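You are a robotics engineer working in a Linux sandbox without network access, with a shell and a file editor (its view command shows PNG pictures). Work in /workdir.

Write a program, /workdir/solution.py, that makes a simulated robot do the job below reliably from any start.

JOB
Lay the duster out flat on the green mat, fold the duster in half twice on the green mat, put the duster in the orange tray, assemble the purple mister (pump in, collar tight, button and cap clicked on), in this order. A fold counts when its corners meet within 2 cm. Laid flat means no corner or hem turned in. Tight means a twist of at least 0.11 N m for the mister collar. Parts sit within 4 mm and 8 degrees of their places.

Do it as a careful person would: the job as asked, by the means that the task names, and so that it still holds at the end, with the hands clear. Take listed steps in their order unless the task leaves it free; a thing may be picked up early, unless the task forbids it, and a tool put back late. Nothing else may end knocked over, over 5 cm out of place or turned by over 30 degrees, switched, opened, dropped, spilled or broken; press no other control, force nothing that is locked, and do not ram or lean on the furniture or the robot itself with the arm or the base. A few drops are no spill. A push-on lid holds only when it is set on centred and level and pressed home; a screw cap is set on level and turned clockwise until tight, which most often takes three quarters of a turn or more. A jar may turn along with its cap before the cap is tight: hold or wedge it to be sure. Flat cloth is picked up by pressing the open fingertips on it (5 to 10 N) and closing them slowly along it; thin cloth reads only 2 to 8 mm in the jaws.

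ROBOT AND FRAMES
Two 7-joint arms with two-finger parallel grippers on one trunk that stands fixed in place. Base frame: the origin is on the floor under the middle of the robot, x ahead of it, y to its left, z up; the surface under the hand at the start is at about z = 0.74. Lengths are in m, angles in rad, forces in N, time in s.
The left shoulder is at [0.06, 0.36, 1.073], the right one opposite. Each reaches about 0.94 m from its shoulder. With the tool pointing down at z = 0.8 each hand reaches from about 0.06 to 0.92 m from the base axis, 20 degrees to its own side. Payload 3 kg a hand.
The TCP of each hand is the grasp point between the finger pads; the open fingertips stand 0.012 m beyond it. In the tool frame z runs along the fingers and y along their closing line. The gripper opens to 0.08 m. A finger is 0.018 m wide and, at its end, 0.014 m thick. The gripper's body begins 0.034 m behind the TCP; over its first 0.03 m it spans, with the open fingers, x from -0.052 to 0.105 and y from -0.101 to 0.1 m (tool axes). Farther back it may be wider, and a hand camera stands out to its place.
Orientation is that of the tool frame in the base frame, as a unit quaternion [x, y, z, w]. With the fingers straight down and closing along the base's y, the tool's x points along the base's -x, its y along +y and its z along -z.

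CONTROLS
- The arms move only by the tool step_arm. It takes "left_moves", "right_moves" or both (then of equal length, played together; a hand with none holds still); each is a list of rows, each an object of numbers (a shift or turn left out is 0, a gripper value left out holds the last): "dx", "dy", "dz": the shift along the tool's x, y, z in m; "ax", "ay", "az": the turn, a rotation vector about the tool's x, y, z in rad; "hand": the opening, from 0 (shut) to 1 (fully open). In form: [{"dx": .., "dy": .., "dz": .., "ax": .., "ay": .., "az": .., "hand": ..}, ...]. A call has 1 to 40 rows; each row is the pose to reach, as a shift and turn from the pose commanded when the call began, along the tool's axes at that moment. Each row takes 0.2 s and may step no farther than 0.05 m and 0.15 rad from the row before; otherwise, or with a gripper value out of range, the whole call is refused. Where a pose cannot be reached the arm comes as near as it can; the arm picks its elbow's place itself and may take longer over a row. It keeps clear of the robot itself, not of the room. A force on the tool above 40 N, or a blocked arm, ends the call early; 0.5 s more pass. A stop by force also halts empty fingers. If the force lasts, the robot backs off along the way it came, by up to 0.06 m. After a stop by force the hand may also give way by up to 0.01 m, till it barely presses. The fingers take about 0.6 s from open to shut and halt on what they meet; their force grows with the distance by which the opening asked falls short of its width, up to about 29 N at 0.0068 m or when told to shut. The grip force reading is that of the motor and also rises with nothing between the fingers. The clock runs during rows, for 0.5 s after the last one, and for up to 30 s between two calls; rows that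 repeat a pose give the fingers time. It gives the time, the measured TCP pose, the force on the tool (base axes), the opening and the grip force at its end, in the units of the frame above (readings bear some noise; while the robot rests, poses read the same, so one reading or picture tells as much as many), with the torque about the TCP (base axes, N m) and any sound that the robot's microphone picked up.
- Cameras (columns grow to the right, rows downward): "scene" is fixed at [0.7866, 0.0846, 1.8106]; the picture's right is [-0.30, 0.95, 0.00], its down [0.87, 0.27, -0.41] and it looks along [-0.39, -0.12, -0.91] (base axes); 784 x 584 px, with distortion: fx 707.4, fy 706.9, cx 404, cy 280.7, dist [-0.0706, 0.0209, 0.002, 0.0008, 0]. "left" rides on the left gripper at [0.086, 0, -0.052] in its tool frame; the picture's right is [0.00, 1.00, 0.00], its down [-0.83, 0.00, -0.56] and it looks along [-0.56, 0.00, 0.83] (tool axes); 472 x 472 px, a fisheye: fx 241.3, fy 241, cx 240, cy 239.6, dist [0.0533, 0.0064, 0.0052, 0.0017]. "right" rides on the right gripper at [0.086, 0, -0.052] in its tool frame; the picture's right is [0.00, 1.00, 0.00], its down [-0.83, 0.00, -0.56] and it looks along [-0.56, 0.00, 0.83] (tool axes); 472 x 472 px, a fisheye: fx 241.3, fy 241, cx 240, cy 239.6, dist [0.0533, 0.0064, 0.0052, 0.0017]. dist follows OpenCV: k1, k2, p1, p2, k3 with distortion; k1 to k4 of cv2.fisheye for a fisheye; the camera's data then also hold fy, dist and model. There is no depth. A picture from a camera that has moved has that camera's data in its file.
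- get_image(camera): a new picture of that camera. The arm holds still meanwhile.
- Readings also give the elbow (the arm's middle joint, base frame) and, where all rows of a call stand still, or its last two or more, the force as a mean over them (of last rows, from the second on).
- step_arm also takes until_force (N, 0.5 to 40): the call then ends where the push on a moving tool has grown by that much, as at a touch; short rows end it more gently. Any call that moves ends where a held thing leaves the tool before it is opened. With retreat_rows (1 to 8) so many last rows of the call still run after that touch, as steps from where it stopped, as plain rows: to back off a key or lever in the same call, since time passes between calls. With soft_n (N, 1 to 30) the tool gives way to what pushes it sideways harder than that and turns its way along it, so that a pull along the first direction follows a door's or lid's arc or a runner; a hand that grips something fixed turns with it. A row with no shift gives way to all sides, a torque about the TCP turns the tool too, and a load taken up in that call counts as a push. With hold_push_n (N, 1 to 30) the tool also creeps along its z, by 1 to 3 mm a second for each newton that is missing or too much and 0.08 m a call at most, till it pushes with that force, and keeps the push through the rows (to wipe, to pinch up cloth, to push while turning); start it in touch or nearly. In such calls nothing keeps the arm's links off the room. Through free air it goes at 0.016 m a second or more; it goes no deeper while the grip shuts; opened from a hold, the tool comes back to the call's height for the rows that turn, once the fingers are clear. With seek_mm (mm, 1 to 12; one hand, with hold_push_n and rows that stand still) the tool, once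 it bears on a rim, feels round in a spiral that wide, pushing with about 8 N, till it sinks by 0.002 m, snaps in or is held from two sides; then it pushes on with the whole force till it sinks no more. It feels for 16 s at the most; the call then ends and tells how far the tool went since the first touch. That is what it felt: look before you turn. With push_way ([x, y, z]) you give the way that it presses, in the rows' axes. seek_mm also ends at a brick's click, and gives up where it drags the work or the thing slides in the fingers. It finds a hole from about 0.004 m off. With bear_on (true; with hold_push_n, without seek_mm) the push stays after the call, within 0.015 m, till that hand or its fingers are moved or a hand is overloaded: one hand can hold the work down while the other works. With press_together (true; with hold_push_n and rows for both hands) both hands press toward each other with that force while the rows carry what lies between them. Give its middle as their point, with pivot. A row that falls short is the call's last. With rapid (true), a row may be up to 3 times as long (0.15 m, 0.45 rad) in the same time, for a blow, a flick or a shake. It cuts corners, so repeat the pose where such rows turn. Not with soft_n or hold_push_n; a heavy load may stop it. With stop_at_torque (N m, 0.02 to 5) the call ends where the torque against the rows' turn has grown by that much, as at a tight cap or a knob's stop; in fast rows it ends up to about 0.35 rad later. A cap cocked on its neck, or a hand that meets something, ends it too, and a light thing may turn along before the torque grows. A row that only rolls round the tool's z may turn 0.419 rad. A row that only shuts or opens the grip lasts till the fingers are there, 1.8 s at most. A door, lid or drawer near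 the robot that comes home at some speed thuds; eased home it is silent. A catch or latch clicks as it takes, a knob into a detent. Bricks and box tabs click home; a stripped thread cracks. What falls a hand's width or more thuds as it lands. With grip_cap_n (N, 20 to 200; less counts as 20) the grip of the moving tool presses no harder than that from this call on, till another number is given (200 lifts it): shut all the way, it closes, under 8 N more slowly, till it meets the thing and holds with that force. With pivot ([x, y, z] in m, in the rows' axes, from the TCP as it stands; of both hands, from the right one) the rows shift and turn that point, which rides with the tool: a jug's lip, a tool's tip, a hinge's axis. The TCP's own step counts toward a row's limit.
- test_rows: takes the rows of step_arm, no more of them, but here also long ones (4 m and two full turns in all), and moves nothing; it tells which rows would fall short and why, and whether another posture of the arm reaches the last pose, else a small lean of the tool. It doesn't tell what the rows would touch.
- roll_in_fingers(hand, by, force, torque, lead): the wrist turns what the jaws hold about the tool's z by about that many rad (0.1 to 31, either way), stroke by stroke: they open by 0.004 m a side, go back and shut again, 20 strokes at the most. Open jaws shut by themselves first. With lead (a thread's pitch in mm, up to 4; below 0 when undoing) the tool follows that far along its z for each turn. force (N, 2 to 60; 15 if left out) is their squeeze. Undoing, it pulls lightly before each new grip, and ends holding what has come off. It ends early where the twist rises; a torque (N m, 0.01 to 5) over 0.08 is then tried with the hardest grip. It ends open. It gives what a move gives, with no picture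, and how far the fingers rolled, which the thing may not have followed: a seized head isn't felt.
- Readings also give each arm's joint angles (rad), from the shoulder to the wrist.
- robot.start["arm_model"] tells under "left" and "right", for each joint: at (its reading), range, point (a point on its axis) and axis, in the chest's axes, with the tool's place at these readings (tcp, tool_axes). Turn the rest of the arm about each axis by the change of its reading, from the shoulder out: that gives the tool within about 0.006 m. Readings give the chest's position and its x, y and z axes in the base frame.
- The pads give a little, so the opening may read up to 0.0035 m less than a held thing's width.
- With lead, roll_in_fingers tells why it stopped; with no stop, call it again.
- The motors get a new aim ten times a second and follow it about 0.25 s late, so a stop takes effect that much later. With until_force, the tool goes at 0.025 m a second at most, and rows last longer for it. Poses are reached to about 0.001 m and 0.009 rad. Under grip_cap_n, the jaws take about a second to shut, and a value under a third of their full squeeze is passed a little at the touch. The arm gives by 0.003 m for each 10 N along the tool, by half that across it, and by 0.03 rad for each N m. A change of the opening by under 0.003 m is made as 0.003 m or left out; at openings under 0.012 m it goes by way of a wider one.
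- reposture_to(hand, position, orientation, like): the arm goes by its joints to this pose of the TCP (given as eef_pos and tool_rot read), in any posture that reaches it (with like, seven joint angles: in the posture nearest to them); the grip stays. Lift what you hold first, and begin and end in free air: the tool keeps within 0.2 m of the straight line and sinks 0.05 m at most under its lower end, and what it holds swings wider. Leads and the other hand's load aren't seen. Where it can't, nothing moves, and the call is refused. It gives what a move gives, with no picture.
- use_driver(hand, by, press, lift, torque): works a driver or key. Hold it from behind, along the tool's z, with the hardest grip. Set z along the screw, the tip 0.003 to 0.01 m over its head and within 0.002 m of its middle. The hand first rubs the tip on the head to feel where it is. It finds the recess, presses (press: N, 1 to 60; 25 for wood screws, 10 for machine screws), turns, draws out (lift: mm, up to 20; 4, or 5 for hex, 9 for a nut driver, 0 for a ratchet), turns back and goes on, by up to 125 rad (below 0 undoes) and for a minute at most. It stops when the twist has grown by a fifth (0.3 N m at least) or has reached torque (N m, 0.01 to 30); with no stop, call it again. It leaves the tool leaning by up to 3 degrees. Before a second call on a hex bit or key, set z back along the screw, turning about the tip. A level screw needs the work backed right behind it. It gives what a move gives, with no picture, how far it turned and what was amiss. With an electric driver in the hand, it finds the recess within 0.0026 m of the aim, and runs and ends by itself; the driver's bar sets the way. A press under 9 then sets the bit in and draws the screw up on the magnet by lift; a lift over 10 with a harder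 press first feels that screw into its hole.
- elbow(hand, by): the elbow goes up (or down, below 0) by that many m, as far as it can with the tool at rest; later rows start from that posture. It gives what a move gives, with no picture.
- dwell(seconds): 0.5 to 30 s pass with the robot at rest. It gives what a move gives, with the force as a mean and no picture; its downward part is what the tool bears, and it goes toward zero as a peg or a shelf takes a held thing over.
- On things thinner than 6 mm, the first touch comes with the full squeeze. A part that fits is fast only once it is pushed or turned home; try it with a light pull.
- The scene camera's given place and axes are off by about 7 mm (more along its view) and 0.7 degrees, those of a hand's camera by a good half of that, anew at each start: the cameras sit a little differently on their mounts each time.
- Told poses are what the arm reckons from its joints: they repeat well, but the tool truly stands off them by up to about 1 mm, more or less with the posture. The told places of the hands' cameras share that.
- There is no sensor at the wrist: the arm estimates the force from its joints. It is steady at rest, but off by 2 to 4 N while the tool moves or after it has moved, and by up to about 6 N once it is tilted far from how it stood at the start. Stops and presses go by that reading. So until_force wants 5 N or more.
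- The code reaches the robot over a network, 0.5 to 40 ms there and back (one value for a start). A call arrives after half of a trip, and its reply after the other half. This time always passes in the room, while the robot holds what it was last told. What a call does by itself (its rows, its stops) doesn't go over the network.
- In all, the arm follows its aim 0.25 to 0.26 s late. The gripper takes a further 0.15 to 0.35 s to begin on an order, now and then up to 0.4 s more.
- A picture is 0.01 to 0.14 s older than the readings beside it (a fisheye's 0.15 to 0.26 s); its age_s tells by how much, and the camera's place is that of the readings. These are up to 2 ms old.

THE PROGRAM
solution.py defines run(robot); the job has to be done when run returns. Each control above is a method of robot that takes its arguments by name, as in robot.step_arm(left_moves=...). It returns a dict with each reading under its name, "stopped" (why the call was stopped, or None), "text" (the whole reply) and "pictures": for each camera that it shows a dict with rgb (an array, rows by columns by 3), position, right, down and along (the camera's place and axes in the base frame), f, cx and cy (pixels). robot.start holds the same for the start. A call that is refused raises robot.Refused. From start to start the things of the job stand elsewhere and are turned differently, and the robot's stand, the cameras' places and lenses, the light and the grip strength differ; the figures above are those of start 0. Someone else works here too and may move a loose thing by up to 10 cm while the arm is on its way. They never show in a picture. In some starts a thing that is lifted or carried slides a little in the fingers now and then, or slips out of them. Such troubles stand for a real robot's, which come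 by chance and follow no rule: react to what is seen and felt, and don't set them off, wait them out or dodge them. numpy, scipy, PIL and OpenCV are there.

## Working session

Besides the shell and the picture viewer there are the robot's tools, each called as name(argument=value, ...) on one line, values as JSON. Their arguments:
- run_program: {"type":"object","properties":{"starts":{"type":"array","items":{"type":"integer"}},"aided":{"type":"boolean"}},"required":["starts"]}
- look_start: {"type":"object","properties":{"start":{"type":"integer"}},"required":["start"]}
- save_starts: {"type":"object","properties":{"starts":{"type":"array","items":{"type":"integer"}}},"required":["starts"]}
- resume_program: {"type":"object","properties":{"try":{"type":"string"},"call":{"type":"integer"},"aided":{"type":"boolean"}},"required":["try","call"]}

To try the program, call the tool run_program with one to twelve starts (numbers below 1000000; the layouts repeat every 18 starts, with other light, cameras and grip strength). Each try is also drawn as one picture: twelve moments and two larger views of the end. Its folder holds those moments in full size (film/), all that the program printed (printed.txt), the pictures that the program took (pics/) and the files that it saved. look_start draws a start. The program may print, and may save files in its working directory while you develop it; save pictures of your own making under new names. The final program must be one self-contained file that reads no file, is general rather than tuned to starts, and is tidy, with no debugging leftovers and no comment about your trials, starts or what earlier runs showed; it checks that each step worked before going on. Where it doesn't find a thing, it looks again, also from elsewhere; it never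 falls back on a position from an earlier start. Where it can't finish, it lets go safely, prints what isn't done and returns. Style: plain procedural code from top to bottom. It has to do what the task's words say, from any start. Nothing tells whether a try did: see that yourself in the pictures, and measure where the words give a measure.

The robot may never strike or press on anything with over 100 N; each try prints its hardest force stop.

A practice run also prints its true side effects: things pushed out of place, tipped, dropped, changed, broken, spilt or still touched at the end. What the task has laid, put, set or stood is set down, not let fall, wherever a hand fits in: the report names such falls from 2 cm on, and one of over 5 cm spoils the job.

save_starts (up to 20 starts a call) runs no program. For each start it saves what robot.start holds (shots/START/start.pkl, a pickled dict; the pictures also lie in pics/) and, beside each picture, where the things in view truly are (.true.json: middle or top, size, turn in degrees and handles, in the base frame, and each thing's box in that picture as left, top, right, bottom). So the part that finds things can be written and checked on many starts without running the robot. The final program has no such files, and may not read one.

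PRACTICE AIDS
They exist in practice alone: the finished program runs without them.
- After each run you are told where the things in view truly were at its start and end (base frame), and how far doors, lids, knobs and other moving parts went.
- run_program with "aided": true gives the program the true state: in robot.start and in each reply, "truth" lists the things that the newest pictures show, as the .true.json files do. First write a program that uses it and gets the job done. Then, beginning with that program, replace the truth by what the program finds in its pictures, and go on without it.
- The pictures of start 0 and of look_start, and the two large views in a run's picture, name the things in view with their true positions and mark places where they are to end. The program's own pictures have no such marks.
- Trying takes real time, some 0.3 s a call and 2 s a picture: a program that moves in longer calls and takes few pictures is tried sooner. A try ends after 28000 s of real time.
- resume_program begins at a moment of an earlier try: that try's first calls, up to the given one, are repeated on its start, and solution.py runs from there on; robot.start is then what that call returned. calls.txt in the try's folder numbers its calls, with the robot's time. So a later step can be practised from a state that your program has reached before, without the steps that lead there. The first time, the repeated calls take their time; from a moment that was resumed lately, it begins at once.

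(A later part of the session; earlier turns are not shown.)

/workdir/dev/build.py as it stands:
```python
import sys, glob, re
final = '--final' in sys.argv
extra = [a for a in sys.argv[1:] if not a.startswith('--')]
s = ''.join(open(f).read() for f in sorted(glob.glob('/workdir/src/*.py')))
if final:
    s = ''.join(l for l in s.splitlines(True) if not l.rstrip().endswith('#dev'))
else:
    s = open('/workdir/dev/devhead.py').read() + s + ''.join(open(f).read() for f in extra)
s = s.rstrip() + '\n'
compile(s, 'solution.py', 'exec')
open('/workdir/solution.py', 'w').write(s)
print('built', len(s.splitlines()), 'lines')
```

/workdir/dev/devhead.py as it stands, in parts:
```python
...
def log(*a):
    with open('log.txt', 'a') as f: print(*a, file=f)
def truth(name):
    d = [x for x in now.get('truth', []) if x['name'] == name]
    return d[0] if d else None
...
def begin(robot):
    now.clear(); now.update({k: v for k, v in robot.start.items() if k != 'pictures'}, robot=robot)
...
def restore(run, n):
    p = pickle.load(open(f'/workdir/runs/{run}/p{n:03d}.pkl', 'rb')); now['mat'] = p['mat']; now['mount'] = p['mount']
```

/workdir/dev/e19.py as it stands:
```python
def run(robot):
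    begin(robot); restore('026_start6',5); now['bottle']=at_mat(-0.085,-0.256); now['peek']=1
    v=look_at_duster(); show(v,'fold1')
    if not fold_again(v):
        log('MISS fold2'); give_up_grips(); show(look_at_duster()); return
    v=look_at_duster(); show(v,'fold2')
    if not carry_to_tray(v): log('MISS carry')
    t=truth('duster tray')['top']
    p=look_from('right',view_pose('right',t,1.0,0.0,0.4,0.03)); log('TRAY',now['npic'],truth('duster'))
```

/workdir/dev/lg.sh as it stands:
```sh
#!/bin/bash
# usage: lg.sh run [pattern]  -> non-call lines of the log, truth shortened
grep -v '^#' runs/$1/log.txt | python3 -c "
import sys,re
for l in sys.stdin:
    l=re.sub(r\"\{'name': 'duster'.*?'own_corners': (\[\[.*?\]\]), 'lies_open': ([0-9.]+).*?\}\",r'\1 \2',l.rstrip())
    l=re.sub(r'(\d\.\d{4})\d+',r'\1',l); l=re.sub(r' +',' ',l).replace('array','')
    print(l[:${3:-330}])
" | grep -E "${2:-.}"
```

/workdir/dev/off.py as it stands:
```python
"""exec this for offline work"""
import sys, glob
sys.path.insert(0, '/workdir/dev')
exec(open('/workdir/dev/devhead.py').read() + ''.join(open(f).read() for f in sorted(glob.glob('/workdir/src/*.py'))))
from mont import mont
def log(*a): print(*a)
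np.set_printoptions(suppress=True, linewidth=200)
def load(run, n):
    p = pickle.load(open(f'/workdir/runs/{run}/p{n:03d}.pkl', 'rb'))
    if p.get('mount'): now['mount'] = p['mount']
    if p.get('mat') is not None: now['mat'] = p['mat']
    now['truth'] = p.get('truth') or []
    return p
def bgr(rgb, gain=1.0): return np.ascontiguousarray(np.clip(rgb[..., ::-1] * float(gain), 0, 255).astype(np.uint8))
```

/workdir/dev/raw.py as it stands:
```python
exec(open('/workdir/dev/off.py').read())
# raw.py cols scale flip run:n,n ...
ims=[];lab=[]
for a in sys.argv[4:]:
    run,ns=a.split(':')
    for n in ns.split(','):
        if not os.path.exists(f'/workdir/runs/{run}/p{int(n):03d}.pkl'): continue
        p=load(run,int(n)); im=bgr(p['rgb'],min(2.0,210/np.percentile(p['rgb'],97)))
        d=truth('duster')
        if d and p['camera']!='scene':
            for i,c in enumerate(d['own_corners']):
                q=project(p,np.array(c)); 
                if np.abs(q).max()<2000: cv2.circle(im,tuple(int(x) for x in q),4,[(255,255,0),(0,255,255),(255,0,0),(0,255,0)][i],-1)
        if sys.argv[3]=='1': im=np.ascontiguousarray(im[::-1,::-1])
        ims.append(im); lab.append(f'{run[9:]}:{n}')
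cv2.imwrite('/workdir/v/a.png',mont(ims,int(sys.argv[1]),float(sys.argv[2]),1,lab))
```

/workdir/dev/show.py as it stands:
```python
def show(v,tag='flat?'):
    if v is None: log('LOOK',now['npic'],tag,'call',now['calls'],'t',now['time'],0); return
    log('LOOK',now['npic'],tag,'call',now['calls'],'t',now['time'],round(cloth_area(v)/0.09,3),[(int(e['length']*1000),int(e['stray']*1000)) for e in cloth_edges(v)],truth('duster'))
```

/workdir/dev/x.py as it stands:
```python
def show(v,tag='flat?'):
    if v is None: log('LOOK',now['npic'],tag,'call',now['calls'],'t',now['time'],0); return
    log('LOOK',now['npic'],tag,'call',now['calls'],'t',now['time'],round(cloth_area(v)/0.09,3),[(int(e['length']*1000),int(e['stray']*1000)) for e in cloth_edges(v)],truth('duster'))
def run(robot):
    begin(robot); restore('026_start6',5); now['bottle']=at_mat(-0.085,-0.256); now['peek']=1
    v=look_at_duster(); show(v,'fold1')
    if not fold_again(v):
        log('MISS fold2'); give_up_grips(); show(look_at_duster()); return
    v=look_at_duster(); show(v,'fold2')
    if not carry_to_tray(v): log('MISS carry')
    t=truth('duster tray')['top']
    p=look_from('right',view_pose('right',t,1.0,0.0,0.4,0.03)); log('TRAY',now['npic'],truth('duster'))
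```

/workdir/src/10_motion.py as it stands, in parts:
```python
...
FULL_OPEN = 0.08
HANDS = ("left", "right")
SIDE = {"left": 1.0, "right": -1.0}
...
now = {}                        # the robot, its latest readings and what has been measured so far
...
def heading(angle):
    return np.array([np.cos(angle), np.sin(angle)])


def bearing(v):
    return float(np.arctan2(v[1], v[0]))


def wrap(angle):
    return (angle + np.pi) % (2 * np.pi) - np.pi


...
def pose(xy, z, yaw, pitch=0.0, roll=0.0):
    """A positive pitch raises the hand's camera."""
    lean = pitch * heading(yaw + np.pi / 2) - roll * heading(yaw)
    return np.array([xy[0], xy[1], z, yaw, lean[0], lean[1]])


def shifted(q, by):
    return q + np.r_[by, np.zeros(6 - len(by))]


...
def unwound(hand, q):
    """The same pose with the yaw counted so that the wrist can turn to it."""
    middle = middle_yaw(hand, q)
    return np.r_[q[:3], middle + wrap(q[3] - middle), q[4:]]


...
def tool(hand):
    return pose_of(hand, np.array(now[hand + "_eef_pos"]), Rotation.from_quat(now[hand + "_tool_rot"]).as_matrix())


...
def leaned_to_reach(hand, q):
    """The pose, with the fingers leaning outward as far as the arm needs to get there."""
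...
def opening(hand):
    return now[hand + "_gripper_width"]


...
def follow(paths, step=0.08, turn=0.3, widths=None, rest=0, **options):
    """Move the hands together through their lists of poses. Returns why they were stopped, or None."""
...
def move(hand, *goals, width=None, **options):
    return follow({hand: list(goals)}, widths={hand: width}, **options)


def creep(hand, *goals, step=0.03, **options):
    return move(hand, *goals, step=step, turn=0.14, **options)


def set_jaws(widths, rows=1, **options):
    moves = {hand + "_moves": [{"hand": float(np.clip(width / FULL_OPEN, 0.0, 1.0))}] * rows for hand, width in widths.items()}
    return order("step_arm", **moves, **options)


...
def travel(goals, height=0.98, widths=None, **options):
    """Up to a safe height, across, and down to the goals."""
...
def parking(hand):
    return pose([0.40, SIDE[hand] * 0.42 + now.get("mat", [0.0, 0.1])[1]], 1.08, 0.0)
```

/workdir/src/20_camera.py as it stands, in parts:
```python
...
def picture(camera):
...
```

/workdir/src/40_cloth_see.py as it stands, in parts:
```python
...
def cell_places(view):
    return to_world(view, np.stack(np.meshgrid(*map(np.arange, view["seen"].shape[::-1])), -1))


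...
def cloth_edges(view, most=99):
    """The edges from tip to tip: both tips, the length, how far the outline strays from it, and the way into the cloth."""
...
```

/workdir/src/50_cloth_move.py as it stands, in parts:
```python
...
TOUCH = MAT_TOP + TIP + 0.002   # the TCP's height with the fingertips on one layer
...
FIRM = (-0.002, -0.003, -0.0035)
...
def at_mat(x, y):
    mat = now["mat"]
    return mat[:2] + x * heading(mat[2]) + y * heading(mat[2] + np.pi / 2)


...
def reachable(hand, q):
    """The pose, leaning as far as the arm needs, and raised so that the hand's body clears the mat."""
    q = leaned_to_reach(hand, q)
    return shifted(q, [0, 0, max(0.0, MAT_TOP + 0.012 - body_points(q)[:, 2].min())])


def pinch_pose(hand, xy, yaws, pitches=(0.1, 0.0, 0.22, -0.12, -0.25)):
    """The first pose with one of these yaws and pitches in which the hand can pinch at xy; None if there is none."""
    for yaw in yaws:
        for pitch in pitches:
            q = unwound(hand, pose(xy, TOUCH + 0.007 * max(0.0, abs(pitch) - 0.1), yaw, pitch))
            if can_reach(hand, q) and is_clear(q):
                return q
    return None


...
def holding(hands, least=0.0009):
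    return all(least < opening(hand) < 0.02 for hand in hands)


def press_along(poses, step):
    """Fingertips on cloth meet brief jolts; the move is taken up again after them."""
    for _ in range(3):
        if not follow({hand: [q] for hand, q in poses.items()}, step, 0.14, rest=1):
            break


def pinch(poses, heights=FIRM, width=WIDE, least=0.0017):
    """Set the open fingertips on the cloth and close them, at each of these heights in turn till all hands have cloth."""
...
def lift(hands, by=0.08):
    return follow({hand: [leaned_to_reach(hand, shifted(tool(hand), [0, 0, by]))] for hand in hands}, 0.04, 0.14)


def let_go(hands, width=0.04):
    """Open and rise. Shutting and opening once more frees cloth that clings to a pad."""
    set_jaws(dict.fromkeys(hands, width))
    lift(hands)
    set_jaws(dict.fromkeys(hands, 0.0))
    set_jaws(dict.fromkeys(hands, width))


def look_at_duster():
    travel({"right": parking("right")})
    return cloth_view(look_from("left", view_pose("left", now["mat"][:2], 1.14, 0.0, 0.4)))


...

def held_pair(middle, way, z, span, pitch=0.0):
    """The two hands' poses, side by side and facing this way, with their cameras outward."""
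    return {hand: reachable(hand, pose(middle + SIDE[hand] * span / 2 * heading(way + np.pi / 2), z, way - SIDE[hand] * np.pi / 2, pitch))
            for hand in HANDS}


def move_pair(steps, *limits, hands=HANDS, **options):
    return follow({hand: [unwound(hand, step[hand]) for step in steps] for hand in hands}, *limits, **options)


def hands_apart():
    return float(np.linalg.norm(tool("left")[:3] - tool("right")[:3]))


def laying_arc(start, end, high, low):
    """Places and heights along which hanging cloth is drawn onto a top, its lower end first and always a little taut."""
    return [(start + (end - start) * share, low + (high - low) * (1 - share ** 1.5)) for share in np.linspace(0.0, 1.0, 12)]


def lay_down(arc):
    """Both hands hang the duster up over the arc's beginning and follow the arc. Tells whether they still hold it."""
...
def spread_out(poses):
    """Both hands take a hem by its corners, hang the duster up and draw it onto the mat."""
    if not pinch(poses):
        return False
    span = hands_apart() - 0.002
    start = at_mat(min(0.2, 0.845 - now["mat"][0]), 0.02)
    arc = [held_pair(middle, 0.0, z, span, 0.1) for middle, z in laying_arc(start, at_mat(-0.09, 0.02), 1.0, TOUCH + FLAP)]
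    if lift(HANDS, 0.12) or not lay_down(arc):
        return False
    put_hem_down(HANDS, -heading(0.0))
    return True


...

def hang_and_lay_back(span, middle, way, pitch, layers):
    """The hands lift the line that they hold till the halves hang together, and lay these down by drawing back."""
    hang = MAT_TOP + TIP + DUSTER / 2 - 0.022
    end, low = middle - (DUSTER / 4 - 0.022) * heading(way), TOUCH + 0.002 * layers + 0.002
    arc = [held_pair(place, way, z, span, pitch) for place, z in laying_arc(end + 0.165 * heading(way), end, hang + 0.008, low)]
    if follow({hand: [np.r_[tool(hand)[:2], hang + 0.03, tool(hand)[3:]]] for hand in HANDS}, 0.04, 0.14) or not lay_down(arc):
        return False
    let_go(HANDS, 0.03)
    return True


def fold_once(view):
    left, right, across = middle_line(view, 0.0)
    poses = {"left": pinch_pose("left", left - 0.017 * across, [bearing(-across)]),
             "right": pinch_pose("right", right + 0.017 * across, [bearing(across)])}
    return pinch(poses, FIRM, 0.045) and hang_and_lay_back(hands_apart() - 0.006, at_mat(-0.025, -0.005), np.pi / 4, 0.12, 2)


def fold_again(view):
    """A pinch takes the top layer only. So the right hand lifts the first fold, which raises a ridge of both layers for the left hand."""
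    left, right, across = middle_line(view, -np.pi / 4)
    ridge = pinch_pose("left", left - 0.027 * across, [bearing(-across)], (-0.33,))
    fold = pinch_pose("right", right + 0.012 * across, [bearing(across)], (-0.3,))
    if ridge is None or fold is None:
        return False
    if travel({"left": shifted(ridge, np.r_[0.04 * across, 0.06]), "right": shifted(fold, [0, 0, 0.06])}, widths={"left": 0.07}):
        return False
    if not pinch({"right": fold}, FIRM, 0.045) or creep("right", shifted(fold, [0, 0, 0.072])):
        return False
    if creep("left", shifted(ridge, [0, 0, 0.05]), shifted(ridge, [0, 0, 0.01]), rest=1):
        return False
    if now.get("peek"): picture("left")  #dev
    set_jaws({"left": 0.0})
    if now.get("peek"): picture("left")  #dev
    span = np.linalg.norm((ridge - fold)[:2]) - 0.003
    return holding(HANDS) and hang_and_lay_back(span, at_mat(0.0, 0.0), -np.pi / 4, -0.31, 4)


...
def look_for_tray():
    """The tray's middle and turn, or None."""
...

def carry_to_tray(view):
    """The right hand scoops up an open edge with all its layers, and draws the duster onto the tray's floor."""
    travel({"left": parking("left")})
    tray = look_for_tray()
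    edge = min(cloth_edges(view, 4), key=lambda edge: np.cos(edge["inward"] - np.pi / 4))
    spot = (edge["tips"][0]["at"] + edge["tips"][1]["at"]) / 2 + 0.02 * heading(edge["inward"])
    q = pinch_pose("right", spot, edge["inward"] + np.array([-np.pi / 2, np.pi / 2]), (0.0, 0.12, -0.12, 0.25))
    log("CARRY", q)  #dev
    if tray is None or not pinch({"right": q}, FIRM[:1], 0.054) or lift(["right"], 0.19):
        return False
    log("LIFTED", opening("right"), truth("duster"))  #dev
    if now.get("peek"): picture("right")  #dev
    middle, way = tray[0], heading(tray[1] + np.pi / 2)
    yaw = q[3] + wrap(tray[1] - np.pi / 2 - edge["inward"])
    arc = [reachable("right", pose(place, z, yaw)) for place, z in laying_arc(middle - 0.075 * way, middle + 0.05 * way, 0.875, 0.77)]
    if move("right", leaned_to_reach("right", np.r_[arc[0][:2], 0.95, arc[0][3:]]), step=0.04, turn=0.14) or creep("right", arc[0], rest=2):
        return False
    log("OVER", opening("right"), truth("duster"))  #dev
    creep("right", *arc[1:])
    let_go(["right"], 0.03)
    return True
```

View /workdir/v/a.png

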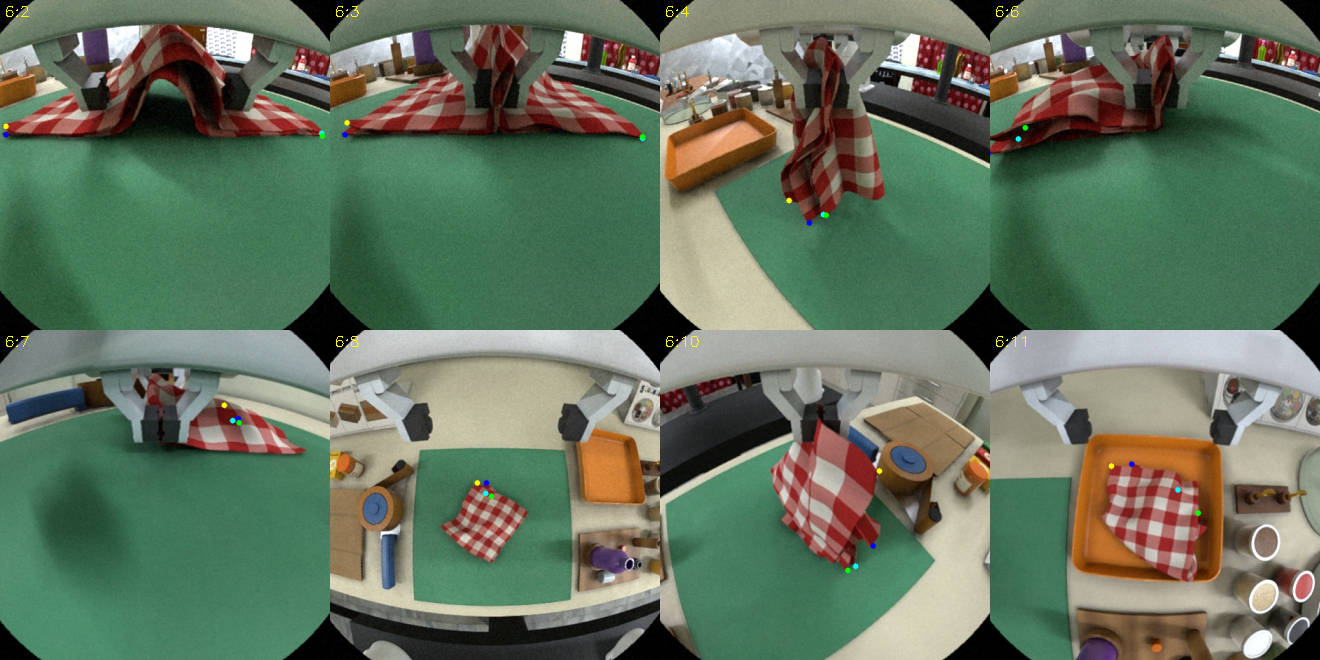

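```bash
cd /workdir; python3 - <<'E'
p='src/50_cloth_move.py'; s=open(p).read()
s=s.replace("left - 0.027 * across","left - 0.024 * across").replace("shifted(ridge, [0, 0, 0.05]), shifted(ridge, [0, 0, 0.01]), rest=1","shifted(ridge, [0, 0, 0.06]), shifted(ridge, [0, 0, 0.024]), rest=1")
s=s.replace("span = np.linalg.norm((ridge - fold)[:2]) - 0.003","span = hands_apart() - 0.003")
s=s.replace('''    if follow({hand: [np.r_[tool(hand)[:2], hang + 0.03, tool(hand)[3:]]] for hand in HANDS}, 0.04, 0.14) or not lay_down(arc):
        return False
''','''    line = (tool("left") - tool("right"))[:2]
    lifted = held_pair(tool("right")[:2] + line / 2, bearing(line) - np.pi / 2, hang + 0.03, span, pitch)
    if move_pair([lifted], 0.04, 0.14) or not lay_down(arc):
        return False
''')
open(p,'w').write(s)
E
cat >> dev/show.py <<'E'
def gaps(way):
    c=np.array(truth('duster')['own_corners']); m=c.mean(0)
    return 'along',((c-m)[:,:2]@heading(way)*1000).round(),'across',((c-m)[:,:2]@heading(way+np.pi/2)*1000).round(),'max',round(1000*max(np.linalg.norm(a-b) for a in c for b in c))
E
sed -i "s/show(v,'fold2')/show(v,'fold2'); log('GAPS',*gaps(-np.pi\/4))/; s/log('TRAY',now\['npic'\],truth('duster'))/log('TRAY',now['npic'],*gaps(0),truth('duster'))/" dev/e19.py
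cat dev/show.py dev/e19.py > dev/x.py; python3 dev/build.py dev/x.py
```

```text
built 1043 lines
```

resume_program(try="026_start6", call=169, aided=true)

```text
start 6: the program ran to its end; ended at 320 s after 56 calls; force stops 0; side effects: none; picture: runs/033_start6/film.png
truly, at the start (base frame, m): duster middle [0.496, 0.126, 0.764], its own corners [[0.473, 0.079, 0.744], [0.434, 0.136, 0.754], [0.575, 0.151, 0.744], [0.564, 0.084, 0.745]], 19% lying open; green mat top [0.475, 0.068, 0.743], turned 90.0 degrees; duster tray top [0.623, -0.262, 0.744], turned -93.0 degrees; mister pump middle [0.409, -0.335, 0.817], turned -90.0 degrees; mister collar middle [0.35, -0.326, 0.76], turned -174.0 degrees; spray button middle [0.4, -0.274, 0.756], turned 136.0 degrees; mister cap middle [0.334, -0.216, 0.762], turned 87.0 degrees; coriander pot middle [0.485, -0.425, 0.767], turned 90.0 degrees; cumin pot middle [0.565, -0.425, 0.767], turned 90.0 degrees; salt pot middle [0.405, -0.425, 0.767], turned 90.0 degrees; spice spoon middle [0.636, -0.43, 0.779], turned -90.0 degrees; chilli pot middle [0.485, -0.507, 0.767], turned 90.0 degrees; pepper pot middle [0.405, -0.507, 0.767], turned 90.0 degrees; spice spoon middle [0.636, -0.5, 0.779], turned -90.0 degrees; turmeric pot middle [0.325, -0.425, 0.767], turned 90.0 degrees; mister bottle middle [0.39, -0.188, 0.81], turned -90.0 degrees
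truly, at the end (base frame, m): duster middle [0.615, -0.271, 0.76], its own corners [[0.585, -0.24, 0.745], [0.676, -0.171, 0.747], [0.661, -0.195, 0.745], [0.634, -0.231, 0.745]], 26% lying open; green mat top [0.475, 0.068, 0.743], turned 90.0 degrees; duster tray top [0.623, -0.262, 0.744], turned -93.0 degrees; mister pump middle [0.409, -0.335, 0.817], turned -90.0 degrees; mister collar middle [0.35, -0.326, 0.76], turned -174.0 degrees; spray button middle [0.4, -0.274, 0.756], turned 136.0 degrees; mister cap middle [0.334, -0.216, 0.762], turned 85.0 degrees; orange tray middle [0.623, -0.262, 0.757], turned -93.0 degrees; spice spoon middle [0.636, -0.43, 0.779], turned -90.0 degrees; cumin pot middle [0.565, -0.425, 0.767], turned 90.0 degrees; spoon rest middle [0.635, -0.465, 0.753], turned -90.0 degrees; spice spoon middle [0.636, -0.5, 0.779], turned -90.0 degrees; coriander pot middle [0.485, -0.425, 0.767], turned 90.0 degrees; mister bottle middle [0.39, -0.188, 0.81], turned -90.0 degrees; mister board middle [0.375, -0.25, 0.786], turned -90.0 degrees; salt pot middle [0.405, -0.425, 0.767], turned 90.0 degrees
truly, parts that move: brown carton right top flap turns from 90 (shut) to 0 (open) degrees: -0 at the start, -0 to -0 on the way, -0 at the end; brown carton right wall turns from 90 (shut) to 0 (open) degrees: 2 at the start, 2 to 2 on the way, 2 at the end; brown carton back top flap turns from 90 (shut) to 0 (open) degrees: 0 at the start, 0 to 0 on the way, 0 at the end; brown carton back wall turns from 90 (shut) to 0 (open) degrees: 178 at the start, 178 to 178 on the way, 178 at the end; brown carton right bottom flap turns from 90 (shut) to 0 (open) degrees: -0 at the start, -0 to -0 on the way, -0 at the end; brown carton back bottom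 flap turns from 90 (shut) to 0 (open) degrees: 0 at the start, 0 to 0 on the way, 0 at the end
```

```bash
cd /workdir; dev/lg.sh 033_start6 '.' 220 | grep -v '^ ' | tail -n +2; python3 dev/raw.py 4 0.7 1 033_start6:2,3,4,5,6,8,10,11
```

```text
PINCH -0.002 [('right', 0.7575, 0.0043, 5.7)]
READY None 0.0036 0.0024 [[0.612, 0.034, 0.758], [0.626, 0.008, 0.766], [0.613, 0.033, 0.749], [0.594, 0.035, 0.748]] 0.08
LAID None 0.0036 0.0024 [[0.577, 0.09, 0.744], [0.583, 0.094, 0.755], [0.589, 0.078, 0.744], [0.575, 0.071, 0.745]] 0.24
LOOK 8 fold2 call 33 t 283.2 0.271 [(154, 4), (159, 13), (150, 3), (154, 3)] [[0.577, 0.09, 0.744], [0.584, 0.092, 0.755], [0.589, 0.076, 0.744], [0.576, 0.07, 0.745]] 0.26
GAPS along [-9. -5. 10. 5.] across [ 2. 9. 1. -12.] max 25
TRAYBOX 9 [ 0.6228 -0.2629] [0.2102 0.2059 0.2102 0.2059 ] {'name': 'duster tray', 'top': [0.623, -0.262, 0.744], 'size': [0.196, 0.196], 'yaw': -93.0}
CARRY [ 0.5275 0.1195 0.757 2.4534 0. -0. ]
PINCH -0.002 [('right', 0.7591, 0.0065, 8.3)]
LIFTED 0.006 [[0.549, 0.253, 0.781], [0.585, 0.118, 0.952], [0.595, 0.1, 0.949], [0.587, 0.128, 0.932]] 0.14
OVER 0.006 [[0.588, -0.241, 0.746], [0.663, -0.303, 0.877], [0.682, -0.311, 0.872], [0.672, -0.306, 0.854]] 0.17
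TRAY 11 along [-54. 37. 22. -5.] across [-31. 38. 14. -22.] max 114 [[0.585, -0.24, 0.745], [0.676, -0.171, 0.747], [0.661, -0.195, 0.745], [0.634, -0.231, 0.745]] 0.26
```

View /workdir/v/a.png

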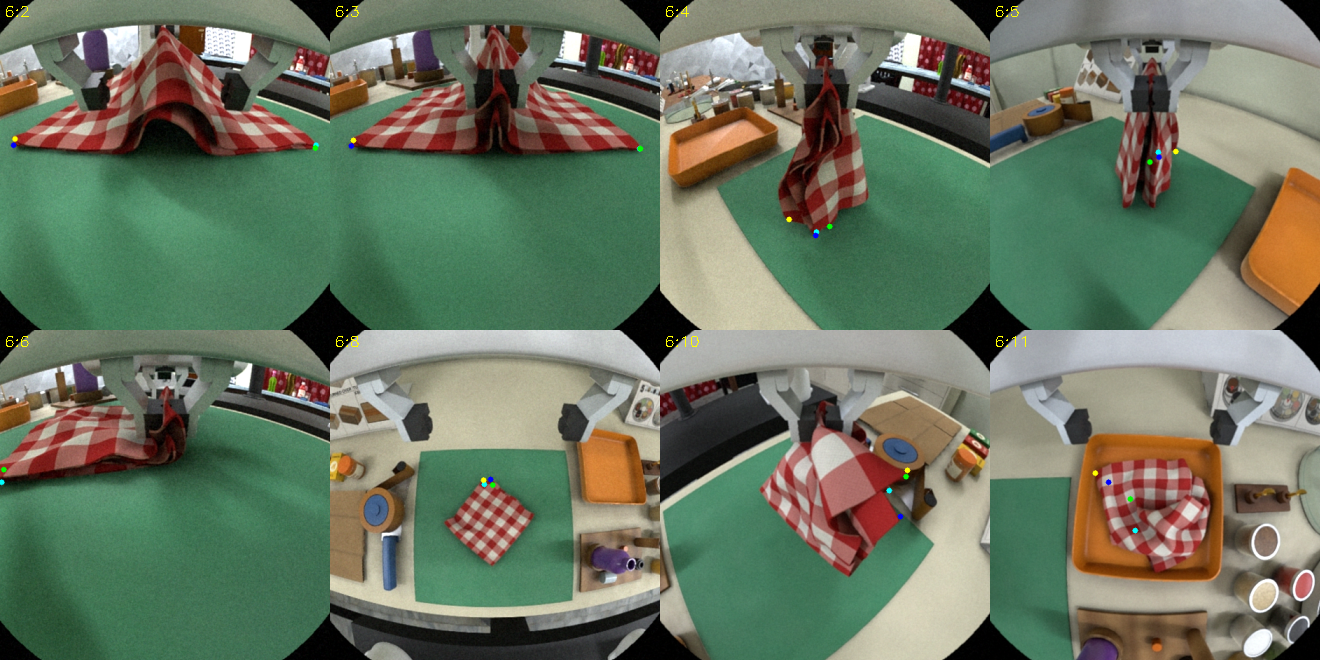

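```bash
cd /workdir; python3 - <<'E'
p='src/50_cloth_move.py'; s=open(p).read()
s=s.replace('''def held_pair(middle, way, z, span, pitch=0.0):''','''def held_pair(middle, way, z, span, pitches=(0.0, 0.0)):''')
s=s.replace('''way - SIDE[hand] * np.pi / 2, pitch))
            for hand in HANDS}''','''way - SIDE[hand] * np.pi / 2, pitch))
            for hand, pitch in zip(HANDS, pitches)}''')
s=s.replace("z, span, 0.1) for middle","z, span, (0.1, 0.1)) for middle")
s=s.replace("way, pitch, layers)","way, pitches, layers)").replace("z, span, pitch) for place","z, span, pitches) for place").replace("hang + 0.03, span, pitch)","hang + 0.03, span, pitches)")
s=s.replace("np.pi / 4, 0.12, 2)","np.pi / 4, (0.1, 0.1), 2)").replace("-np.pi / 4, -0.31, 4)","-np.pi / 4, (-0.2, -0.33), 4)")
s=s.replace('''[bearing(-across)], (-0.33,))''','''[bearing(-across)], (-0.55,))''').replace("[bearing(across)], (-0.3,))","[bearing(across)], (-0.33,))")
s=s.replace("left - 0.024 * across","left - 0.018 * across").replace("shifted(ridge, [0, 0, 0.024]), rest=1","shifted(ridge, [0, 0, 0.021]), rest=1")
a=s.index('def carry_to_tray')
s=s[:a]+'''def scoop(tip, inward):
    """One finger of the right hand goes down to the mat before the corner and pushes all its layers against the other."""
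    for side in (-1.0, 1.0):
        q = pinch_pose("right", tip + 0.023 * heading(inward), [inward + side * np.pi / 2], (0.0, 0.1, -0.1, 0.2))
        if q is not None:
            break
    else:
        return False
    q = shifted(q, np.r_[0.0, 0.0, -0.001, 0.0, 0.05 * heading(inward - np.pi / 2)])
    if travel({"right": shifted(q, [0, 0, 0.04])}, widths={"right": 0.062}, rest=1) or creep("right", shifted(q, [0, 0, 0.012])):
        return False
    for share in np.linspace(0.0, 1.0, 4):
        press_along({"right": shifted(q, np.r_[0.024 * share * heading(inward), -0.001 * share])}, 0.005, {"right": 0.062 - 0.048 * share})
        log("SCOOP", tool("right")[2], opening("right"), now["right_force"])  #dev
    set_jaws({"right": 0.0})
    return holding(["right"])


def carry_to_tray(view):
    """The right hand takes the four corners together and draws the duster onto the tray's floor, from corner to corner."""
    travel({"left": parking("left")})
    tray = look_for_tray()
    tips = [edge["tips"][0]["at"] for edge in cloth_edges(view, 4)]
    tip = max(tips, key=lambda tip: tip[0])
    inward = bearing(np.mean(tips, 0) - tip)
    if tray is None or not scoop(tip, inward) or lift(["right"], 0.26):
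        return False
    log("LIFTED", opening("right"), truth("duster"))  #dev
    if now.get("peek"): picture("right")  #dev
    middle, way = tray[0], heading(tray[1] + np.pi / 4)
    yaw = tool("right")[3] + wrap(bearing(-way) - inward)
    arc = [reachable("right", pose(place, z, yaw)) for place, z in laying_arc(middle - 0.095 * way, middle + 0.085 * way, 0.935, 0.772)]
    if move("right", leaned_to_reach("right", np.r_[arc[0][:2], 1.015, arc[0][3:]]), step=0.04, turn=0.14) or creep("right", arc[0], rest=2):
        return False
    log("OVER", opening("right"), truth("duster"))  #dev
    if now.get("peek"): picture("right")  #dev
    creep("right", *arc[1:])
    let_go(["right"], 0.03)
    return True

'''
s=s.replace("def press_along(poses, step):","def press_along(poses, step, widths=None):").replace("step, 0.14, rest=1):","step, 0.14, widths, rest=1):")
s=s.replace('''    """The first pose with one of these yaws and pitches in which the hand can pinch at xy; None if there is none."""''','''    """The first pose with one of these yaws and pitches in which the hand can pinch at xy; None if there is none."""''')
open(p,'w').write(s)
E
cat dev/show.py dev/e19.py > dev/x.py; python3 dev/build.py dev/x.py
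```

```text
built 1061 lines
```

resume_program(try="026_start6", call=169, aided=true)

```text
start 6: the program ran to its end; ended at 316 s after 60 calls; force stops 0; side effects: none; picture: runs/034_start6/film.png
truly, at the start (base frame, m): duster middle [0.496, 0.126, 0.764], its own corners [[0.473, 0.079, 0.744], [0.434, 0.136, 0.754], [0.575, 0.151, 0.744], [0.564, 0.084, 0.745]], 19% lying open; green mat top [0.475, 0.068, 0.743], turned 90.0 degrees; duster tray top [0.623, -0.262, 0.744], turned -93.0 degrees; mister pump middle [0.409, -0.335, 0.817], turned -90.0 degrees; mister collar middle [0.35, -0.326, 0.76], turned -174.0 degrees; spray button middle [0.4, -0.274, 0.756], turned 136.0 degrees; mister cap middle [0.334, -0.216, 0.762], turned 87.0 degrees; coriander pot middle [0.485, -0.425, 0.767], turned 90.0 degrees; cumin pot middle [0.565, -0.425, 0.767], turned 90.0 degrees; salt pot middle [0.405, -0.425, 0.767], turned 90.0 degrees; spice spoon middle [0.636, -0.43, 0.779], turned -90.0 degrees; chilli pot middle [0.485, -0.507, 0.767], turned 90.0 degrees; pepper pot middle [0.405, -0.507, 0.767], turned 90.0 degrees; spice spoon middle [0.636, -0.5, 0.779], turned -90.0 degrees; turmeric pot middle [0.325, -0.425, 0.767], turned 90.0 degrees; mister bottle middle [0.39, -0.188, 0.81], turned -90.0 degrees
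truly, at the end (base frame, m): duster middle [0.629, -0.259, 0.761], its own corners [[0.596, -0.244, 0.747], [0.699, -0.18, 0.765], [0.715, -0.19, 0.745], [0.707, -0.205, 0.749]], 23% lying open; green mat top [0.475, 0.068, 0.743], turned 90.0 degrees; duster tray top [0.623, -0.262, 0.744], turned -93.0 degrees; mister pump middle [0.409, -0.335, 0.817], turned -90.0 degrees; mister collar middle [0.35, -0.326, 0.76], turned -174.0 degrees; spray button middle [0.4, -0.274, 0.756], turned 136.0 degrees; mister cap middle [0.334, -0.216, 0.762], turned 85.0 degrees; orange tray middle [0.623, -0.262, 0.757], turned -93.0 degrees; spice spoon middle [0.636, -0.43, 0.779], turned -90.0 degrees; cumin pot middle [0.565, -0.425, 0.767], turned 90.0 degrees; spoon rest middle [0.635, -0.465, 0.753], turned -90.0 degrees; spice spoon middle [0.636, -0.5, 0.779], turned -90.0 degrees; coriander pot middle [0.485, -0.425, 0.767], turned 90.0 degrees; mister bottle middle [0.39, -0.188, 0.81], turned -90.0 degrees; mister board middle [0.375, -0.25, 0.786], turned -90.0 degrees; salt pot middle [0.405, -0.425, 0.767], turned 90.0 degrees
truly, parts that move: brown carton right top flap turns from 90 (shut) to 0 (open) degrees: -0 at the start, -0 to -0 on the way, -0 at the end; brown carton right wall turns from 90 (shut) to 0 (open) degrees: 2 at the start, 2 to 2 on the way, 2 at the end; brown carton back top flap turns from 90 (shut) to 0 (open) degrees: 0 at the start, 0 to 0 on the way, 0 at the end; brown carton back wall turns from 90 (shut) to 0 (open) degrees: 178 at the start, 178 to 178 on the way, 178 at the end; brown carton right bottom flap turns from 90 (shut) to 0 (open) degrees: -0 at the start, -0 to -0 on the way, -0 at the end; brown carton back bottom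 flap turns from 90 (shut) to 0 (open) degrees: 0 at the start, 0 to 0 on the way, 0 at the end
```

```bash
cd /workdir; dev/lg.sh 034_start6 '.' 220 | grep -v '^ ' | tail -n +2; python3 dev/raw.py 4 0.7 1 034_start6:2,3,4,6,8,10,11,12
```

```text
PINCH -0.002 [('right', 0.7579, 0.0024, 2.0)]
READY None 0.0038 0.0024 [[0.612, 0.053, 0.759], [0.627, 0.034, 0.764], [0.613, 0.052, 0.748], [0.609, 0.048, 0.747]] 0.08
LAID None 0.0038 0.0024 [[0.576, 0.09, 0.744], [0.579, 0.1, 0.757], [0.59, 0.09, 0.745], [0.584, 0.079, 0.744]] 0.24
LOOK 8 fold2 call 33 t 278.7 0.284 [(163, 3), (168, 8), (154, 4), (154, 11)] [[0.576, 0.09, 0.744], [0.58, 0.099, 0.758], [0.59, 0.089, 0.744], [0.584, 0.078, 0.744]] 0.27
GAPS along [-5. -9. 5. 9.] across [-4. 5. 5. -7.] max 26
TRAYBOX 9 [ 0.6227 -0.2627 ] [0.2100 0.2062 0.2100 0.2062] {'name': 'duster tray', 'top': [0.623, -0.262, 0.744], 'size': [0.196, 0.196], 'yaw': -93.0}
SCOOP 0.758 0.0619 [-1.5, -1.3, 6.0]
SCOOP 0.7578 0.0456 [1.3, 0.1, 8.0]
SCOOP 0.7579 0.0288 [-1.9, -2.8, 13.1]
SCOOP 0.7582 0.0144 [-2.6, -1.4, 18.9]
LIFTED 0.0038 [[0.661, 0.143, 0.779], [0.551, 0.095, 1.028], [0.554, 0.086, 0.996], [0.555, 0.077, 1.004]] 0.15
OVER 0.0038 [[0.596, -0.244, 0.748], [0.547, -0.325, 0.955], [0.555, -0.328, 0.923], [0.561, -0.334, 0.932]] 0.17
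TRAY 12 along [-83. 20. 36. 28.] across [-39. 25. 15. -0.] max 131 [[0.596, -0.244, 0.747], [0.699, -0.18, 0.765], [0.715, -0.19, 0.745], [0.707, -0.205, 0.749]] 0.23
```

View /workdir/v/a.png

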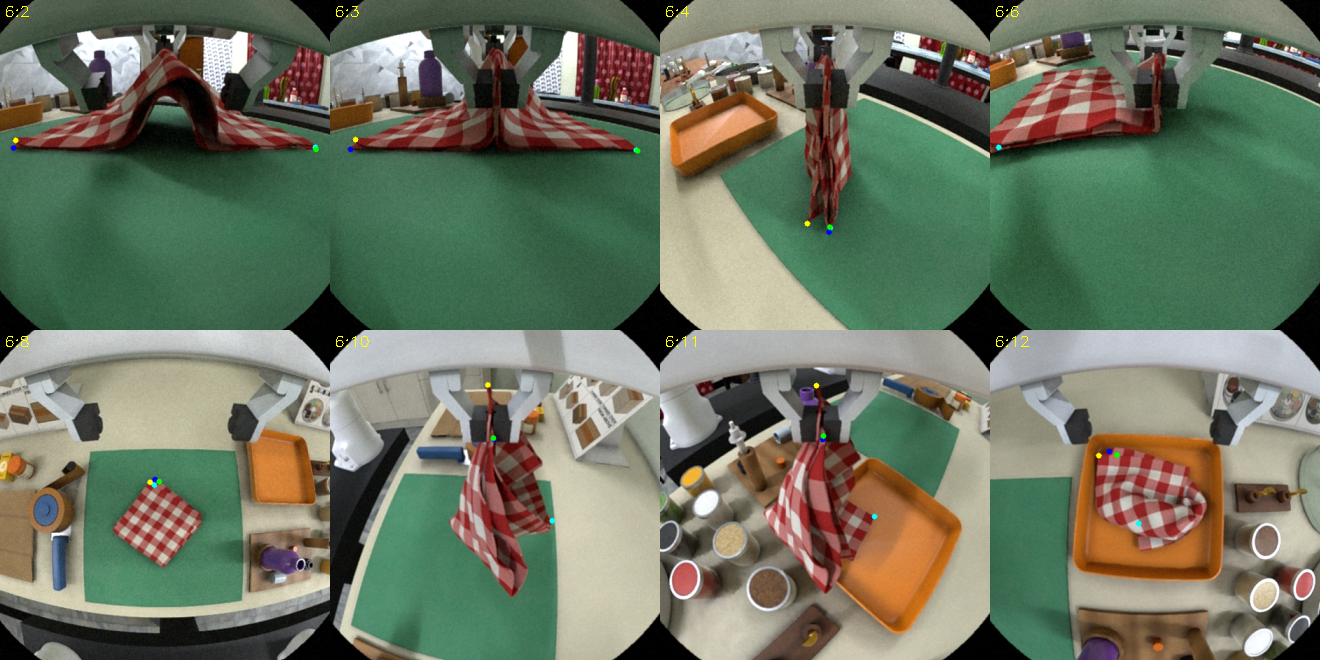

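```bash
cd /workdir; python3 - <<'E'
p='src/50_cloth_move.py'; s=open(p).read()
a=s.index('def scoop')
s=s[:a]+'''def carry_to_tray(view):
    """The right hand's fingers slide along the mat from both sides of the open corner, and so take all four layers.
    The duster is peeled off the mat and drawn onto the tray's floor, from corner to corner."""
    travel({"left": parking("left")})
    tray = look_for_tray()
    tips = [edge["tips"][0]["at"] for edge in cloth_edges(view, 4)]
    tip = max(tips, key=lambda tip: tip[0])
    inward = bearing(np.mean(tips, 0) - tip)
    q = pinch_pose("right", tip + 0.031 * heading(inward), [inward], (0.0, 0.1, 0.2))
    if tray is None or not pinch({"right": q}, FIRM[:1], FULL_OPEN):
        return False
    if now.get("peek"): picture("right")  #dev
    peel = laying_arc(q[:2] + 0.14 * heading(inward), q[:2], 0.96, TOUCH)[::-1]
    creep("right", *(unwound("right", reachable("right", pose(place, z, inward, 4 * (z - TOUCH)))) for place, z in peel))
    log("LIFTED", opening("right"), truth("duster"))  #dev
    if now.get("peek"): picture("right")  #dev
    middle, way = tray[0], tray[1] - np.pi / 4
    arc = laying_arc(middle - 0.09 * heading(way), middle + 0.075 * heading(way), 0.945, 0.768)
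    arc = [unwound("right", reachable("right", pose(place, z, way + np.pi, 4 * (z - 0.768)))) for place, z in arc]
    if move("right", shifted(tool("right"), [0, 0, 0.06]), shifted(arc[0], [0, 0, 0.075]), step=0.04, turn=0.14) or creep("right", arc[0], rest=2):
        return False
    log("OVER", opening("right"), truth("duster"))  #dev
    if now.get("peek"): picture("right")  #dev
    creep("right", *arc[1:])
    let_go(["right"], 0.05)
    return True

'''
open(p,'w').write(s)
E
cat dev/show.py dev/e19.py > dev/x.py; python3 dev/build.py dev/x.py
```

```text
built 1048 lines
```

resume_program(try="026_start6", call=169, aided=true)

```text
start 6: the program ran to its end; ended at 321 s after 58 calls; force stops 0; side effects: none; picture: runs/035_start6/film.png
truly, at the start (base frame, m): duster middle [0.496, 0.126, 0.764], its own corners [[0.473, 0.079, 0.744], [0.434, 0.136, 0.754], [0.575, 0.151, 0.744], [0.564, 0.084, 0.745]], 19% lying open; green mat top [0.475, 0.068, 0.743], turned 90.0 degrees; duster tray top [0.623, -0.262, 0.744], turned -93.0 degrees; mister pump middle [0.409, -0.335, 0.817], turned -90.0 degrees; mister collar middle [0.35, -0.326, 0.76], turned -174.0 degrees; spray button middle [0.4, -0.274, 0.756], turned 136.0 degrees; mister cap middle [0.334, -0.216, 0.762], turned 87.0 degrees; coriander pot middle [0.485, -0.425, 0.767], turned 90.0 degrees; cumin pot middle [0.565, -0.425, 0.767], turned 90.0 degrees; salt pot middle [0.405, -0.425, 0.767], turned 90.0 degrees; spice spoon middle [0.636, -0.43, 0.779], turned -90.0 degrees; chilli pot middle [0.485, -0.507, 0.767], turned 90.0 degrees; pepper pot middle [0.405, -0.507, 0.767], turned 90.0 degrees; spice spoon middle [0.636, -0.5, 0.779], turned -90.0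 degrees; turmeric pot middle [0.325, -0.425, 0.767], turned 90.0 degrees; mister bottle middle [0.39, -0.188, 0.81], turned -90.0 degrees
truly, at the end (base frame, m): duster middle [0.609, -0.255, 0.763], its own corners [[0.674, -0.312, 0.752], [0.675, -0.307, 0.763], [0.684, -0.32, 0.754], [0.674, -0.318, 0.751]], 17% lying open; green mat top [0.475, 0.068, 0.743], turned 90.0 degrees; duster tray top [0.623, -0.262, 0.744], turned -93.0 degrees; mister pump middle [0.409, -0.335, 0.817], turned -90.0 degrees; mister collar middle [0.35, -0.326, 0.76], turned -174.0 degrees; spray button middle [0.4, -0.274, 0.756], turned 136.0 degrees; mister cap middle [0.334, -0.216, 0.762], turned 85.0 degrees; orange tray middle [0.623, -0.262, 0.757], turned -93.0 degrees; spice spoon middle [0.636, -0.43, 0.779], turned -90.0 degrees; cumin pot middle [0.565, -0.425, 0.767], turned 90.0 degrees; spoon rest middle [0.635, -0.465, 0.753], turned -90.0 degrees; spice spoon middle [0.636, -0.5, 0.779], turned -90.0 degrees; coriander pot middle [0.485, -0.425, 0.767], turned 90.0 degrees; mister bottle middle [0.39, -0.188, 0.81], turned -90.0 degrees; mister board middle [0.375, -0.25, 0.786], turned -90.0 degrees; salt pot middle [0.405, -0.425, 0.767], turned 90.0 degrees
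truly, parts that move: brown carton right top flap turns from 90 (shut) to 0 (open) degrees: -0 at the start, -0 to -0 on the way, -0 at the end; brown carton right wall turns from 90 (shut) to 0 (open) degrees: 2 at the start, 2 to 2 on the way, 2 at the end; brown carton back top flap turns from 90 (shut) to 0 (open) degrees: 0 at the start, 0 to 0 on the way, 0 at the end; brown carton back wall turns from 90 (shut) to 0 (open) degrees: 178 at the start, 178 to 178 on the way, 178 at the end; brown carton right bottom flap turns from 90 (shut) to 0 (open) degrees: -0 at the start, -0 to -0 on the way, -0 at the end; brown carton back bottom flap turns from 90 (shut) to 0 (open) degrees: 0 at the start, 0 to 0 on the way, 0 at the end
```

```bash
cd /workdir; R=$(ls runs | tail -1); echo $R; dev/lg.sh $R '.' 200 | grep -v '^ ' | tail -n +5; python3 dev/raw.py 4 0.7 1 $R:10,11,12,13
```

```text
035_start6
LOOK 8 fold2 call 33 t 278.4 0.285 [(166, 11), (168, 9), (153, 4), (155, 2)] [[0.576, 0.089, 0.744], [0.581, 0.101, 0.757], [0.591, 0.09, 0.744], [0.585, 0.078, 0.745]] 0.28
GAPS along [ -5. -10. 5. 9.] across [-5. 7. 6. -7.] max 26
TRAYBOX 9 [ 0.6225 -0.2629] [0.2099 0.2064 0.2099 0.2064] {'name': 'duster tray', 'top': [0.623, -0.262, 0.744], 'size': [0.196, 0.196], 'yaw': -93.0}
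PINCH -0.002 [('right', 0.7557, 0.0043, 0.4)]
LIFTED 0.0043 [[0.436, 0.076, 0.958], [0.428, 0.074, 0.96], [0.445, 0.077, 0.971], [0.444, 0.075, 0.958]] 0.11
OVER 0.0041 [[0.566, -0.2, 0.943], [0.558, -0.193, 0.945], [0.573, -0.207, 0.955], [0.569, -0.206, 0.942]] 0.1
TRAY 13 along [-3. -2. 7. -3.] across [ 2. 7. -6. -4.] max 18 [[0.674, -0.312, 0.752], [0.675, -0.307, 0.763], [0.684, -0.32, 0.754], [0.674, -0.318, 0.751]] 0.17
```

View /workdir/v/a.png

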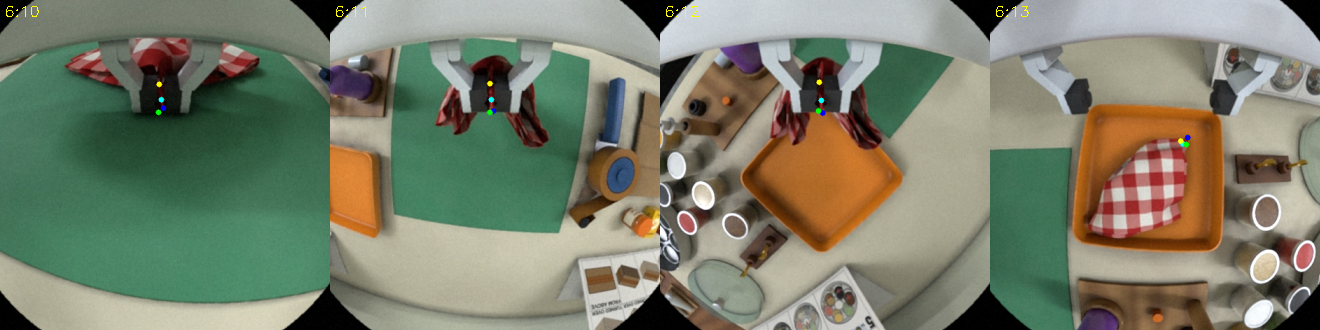

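```bash
cd /workdir; sed -n '201,203p' runs/035_start6/calls.txt; cat > dev/e23.py <<'E'
def squeeze(v):
    tips = [edge["tips"][0]["at"] for edge in cloth_edges(v, 4)]; c=np.mean(truth('duster')['own_corners'],0)[:2]
    tip = min(tips, key=lambda tip: np.linalg.norm(tip-c)); inward = bearing(cell_places(v)[v['mask']].mean(0) - tip)
    q = pinch_pose("right", tip + 0.031 * heading(inward), [inward], (0.0, 0.1, 0.2))
    travel({'left':parking('left')})
    pinch({"right": q}, FIRM[:1], FULL_OPEN)
    peel = laying_arc(q[:2] + 0.14 * heading(inward), q[:2], 0.96, TOUCH)[::-1]
    creep("right", *(unwound("right", reachable("right", pose(place, z, inward, 4 * (z - TOUCH)))) for place, z in peel))
def run(robot):
    begin(robot); restore('026_start6',5); now['bottle']=at_mat(-0.085,-0.256)
    v=look_at_duster(); fold_again(v); v=look_at_duster(); show(v,'fold2')
    P=lambda x,z,p: unwound('right',pose(at_mat(x,0.0),z,np.pi-0.2,p))
    squeeze(v)
    creep('right',P(-0.1,0.96,1.2),P(-0.1,0.93,1.2),rest=2); picture('right')
    creep('right',P(-0.085,0.90,1.2),P(-0.02,0.835,1.0),P(0.02,0.795,0.7),P(0.07,0.768,0.1))
    let_go(['right'],0.05); v=look_at_duster(); show(v,'V1'); log('GAPS',*gaps(0))
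    squeeze(v)
    creep('right',P(0.09,0.96,0.9),P(0.09,0.935,0.9),rest=2); picture('right')
    creep('right',P(0.06,0.90,0.9),P(0.0,0.85,0.9),P(-0.06,0.80,0.8),P(-0.085,0.79,0.75)); picture('right')
    set_jaws({'right':0.03}); creep('right',P(-0.11,0.795,0.75)); lift(['right']); v=look_at_duster(); show(v,'V2'); log('GAPS',*gaps(0))
E
cat dev/show.py dev/e23.py > dev/x.py; python3 dev/build.py dev/x.py
```

```text
201 278.4 s step_arm
202 278.5 s get_image
203 281.5 s reposture_to
built 1059 lines
```

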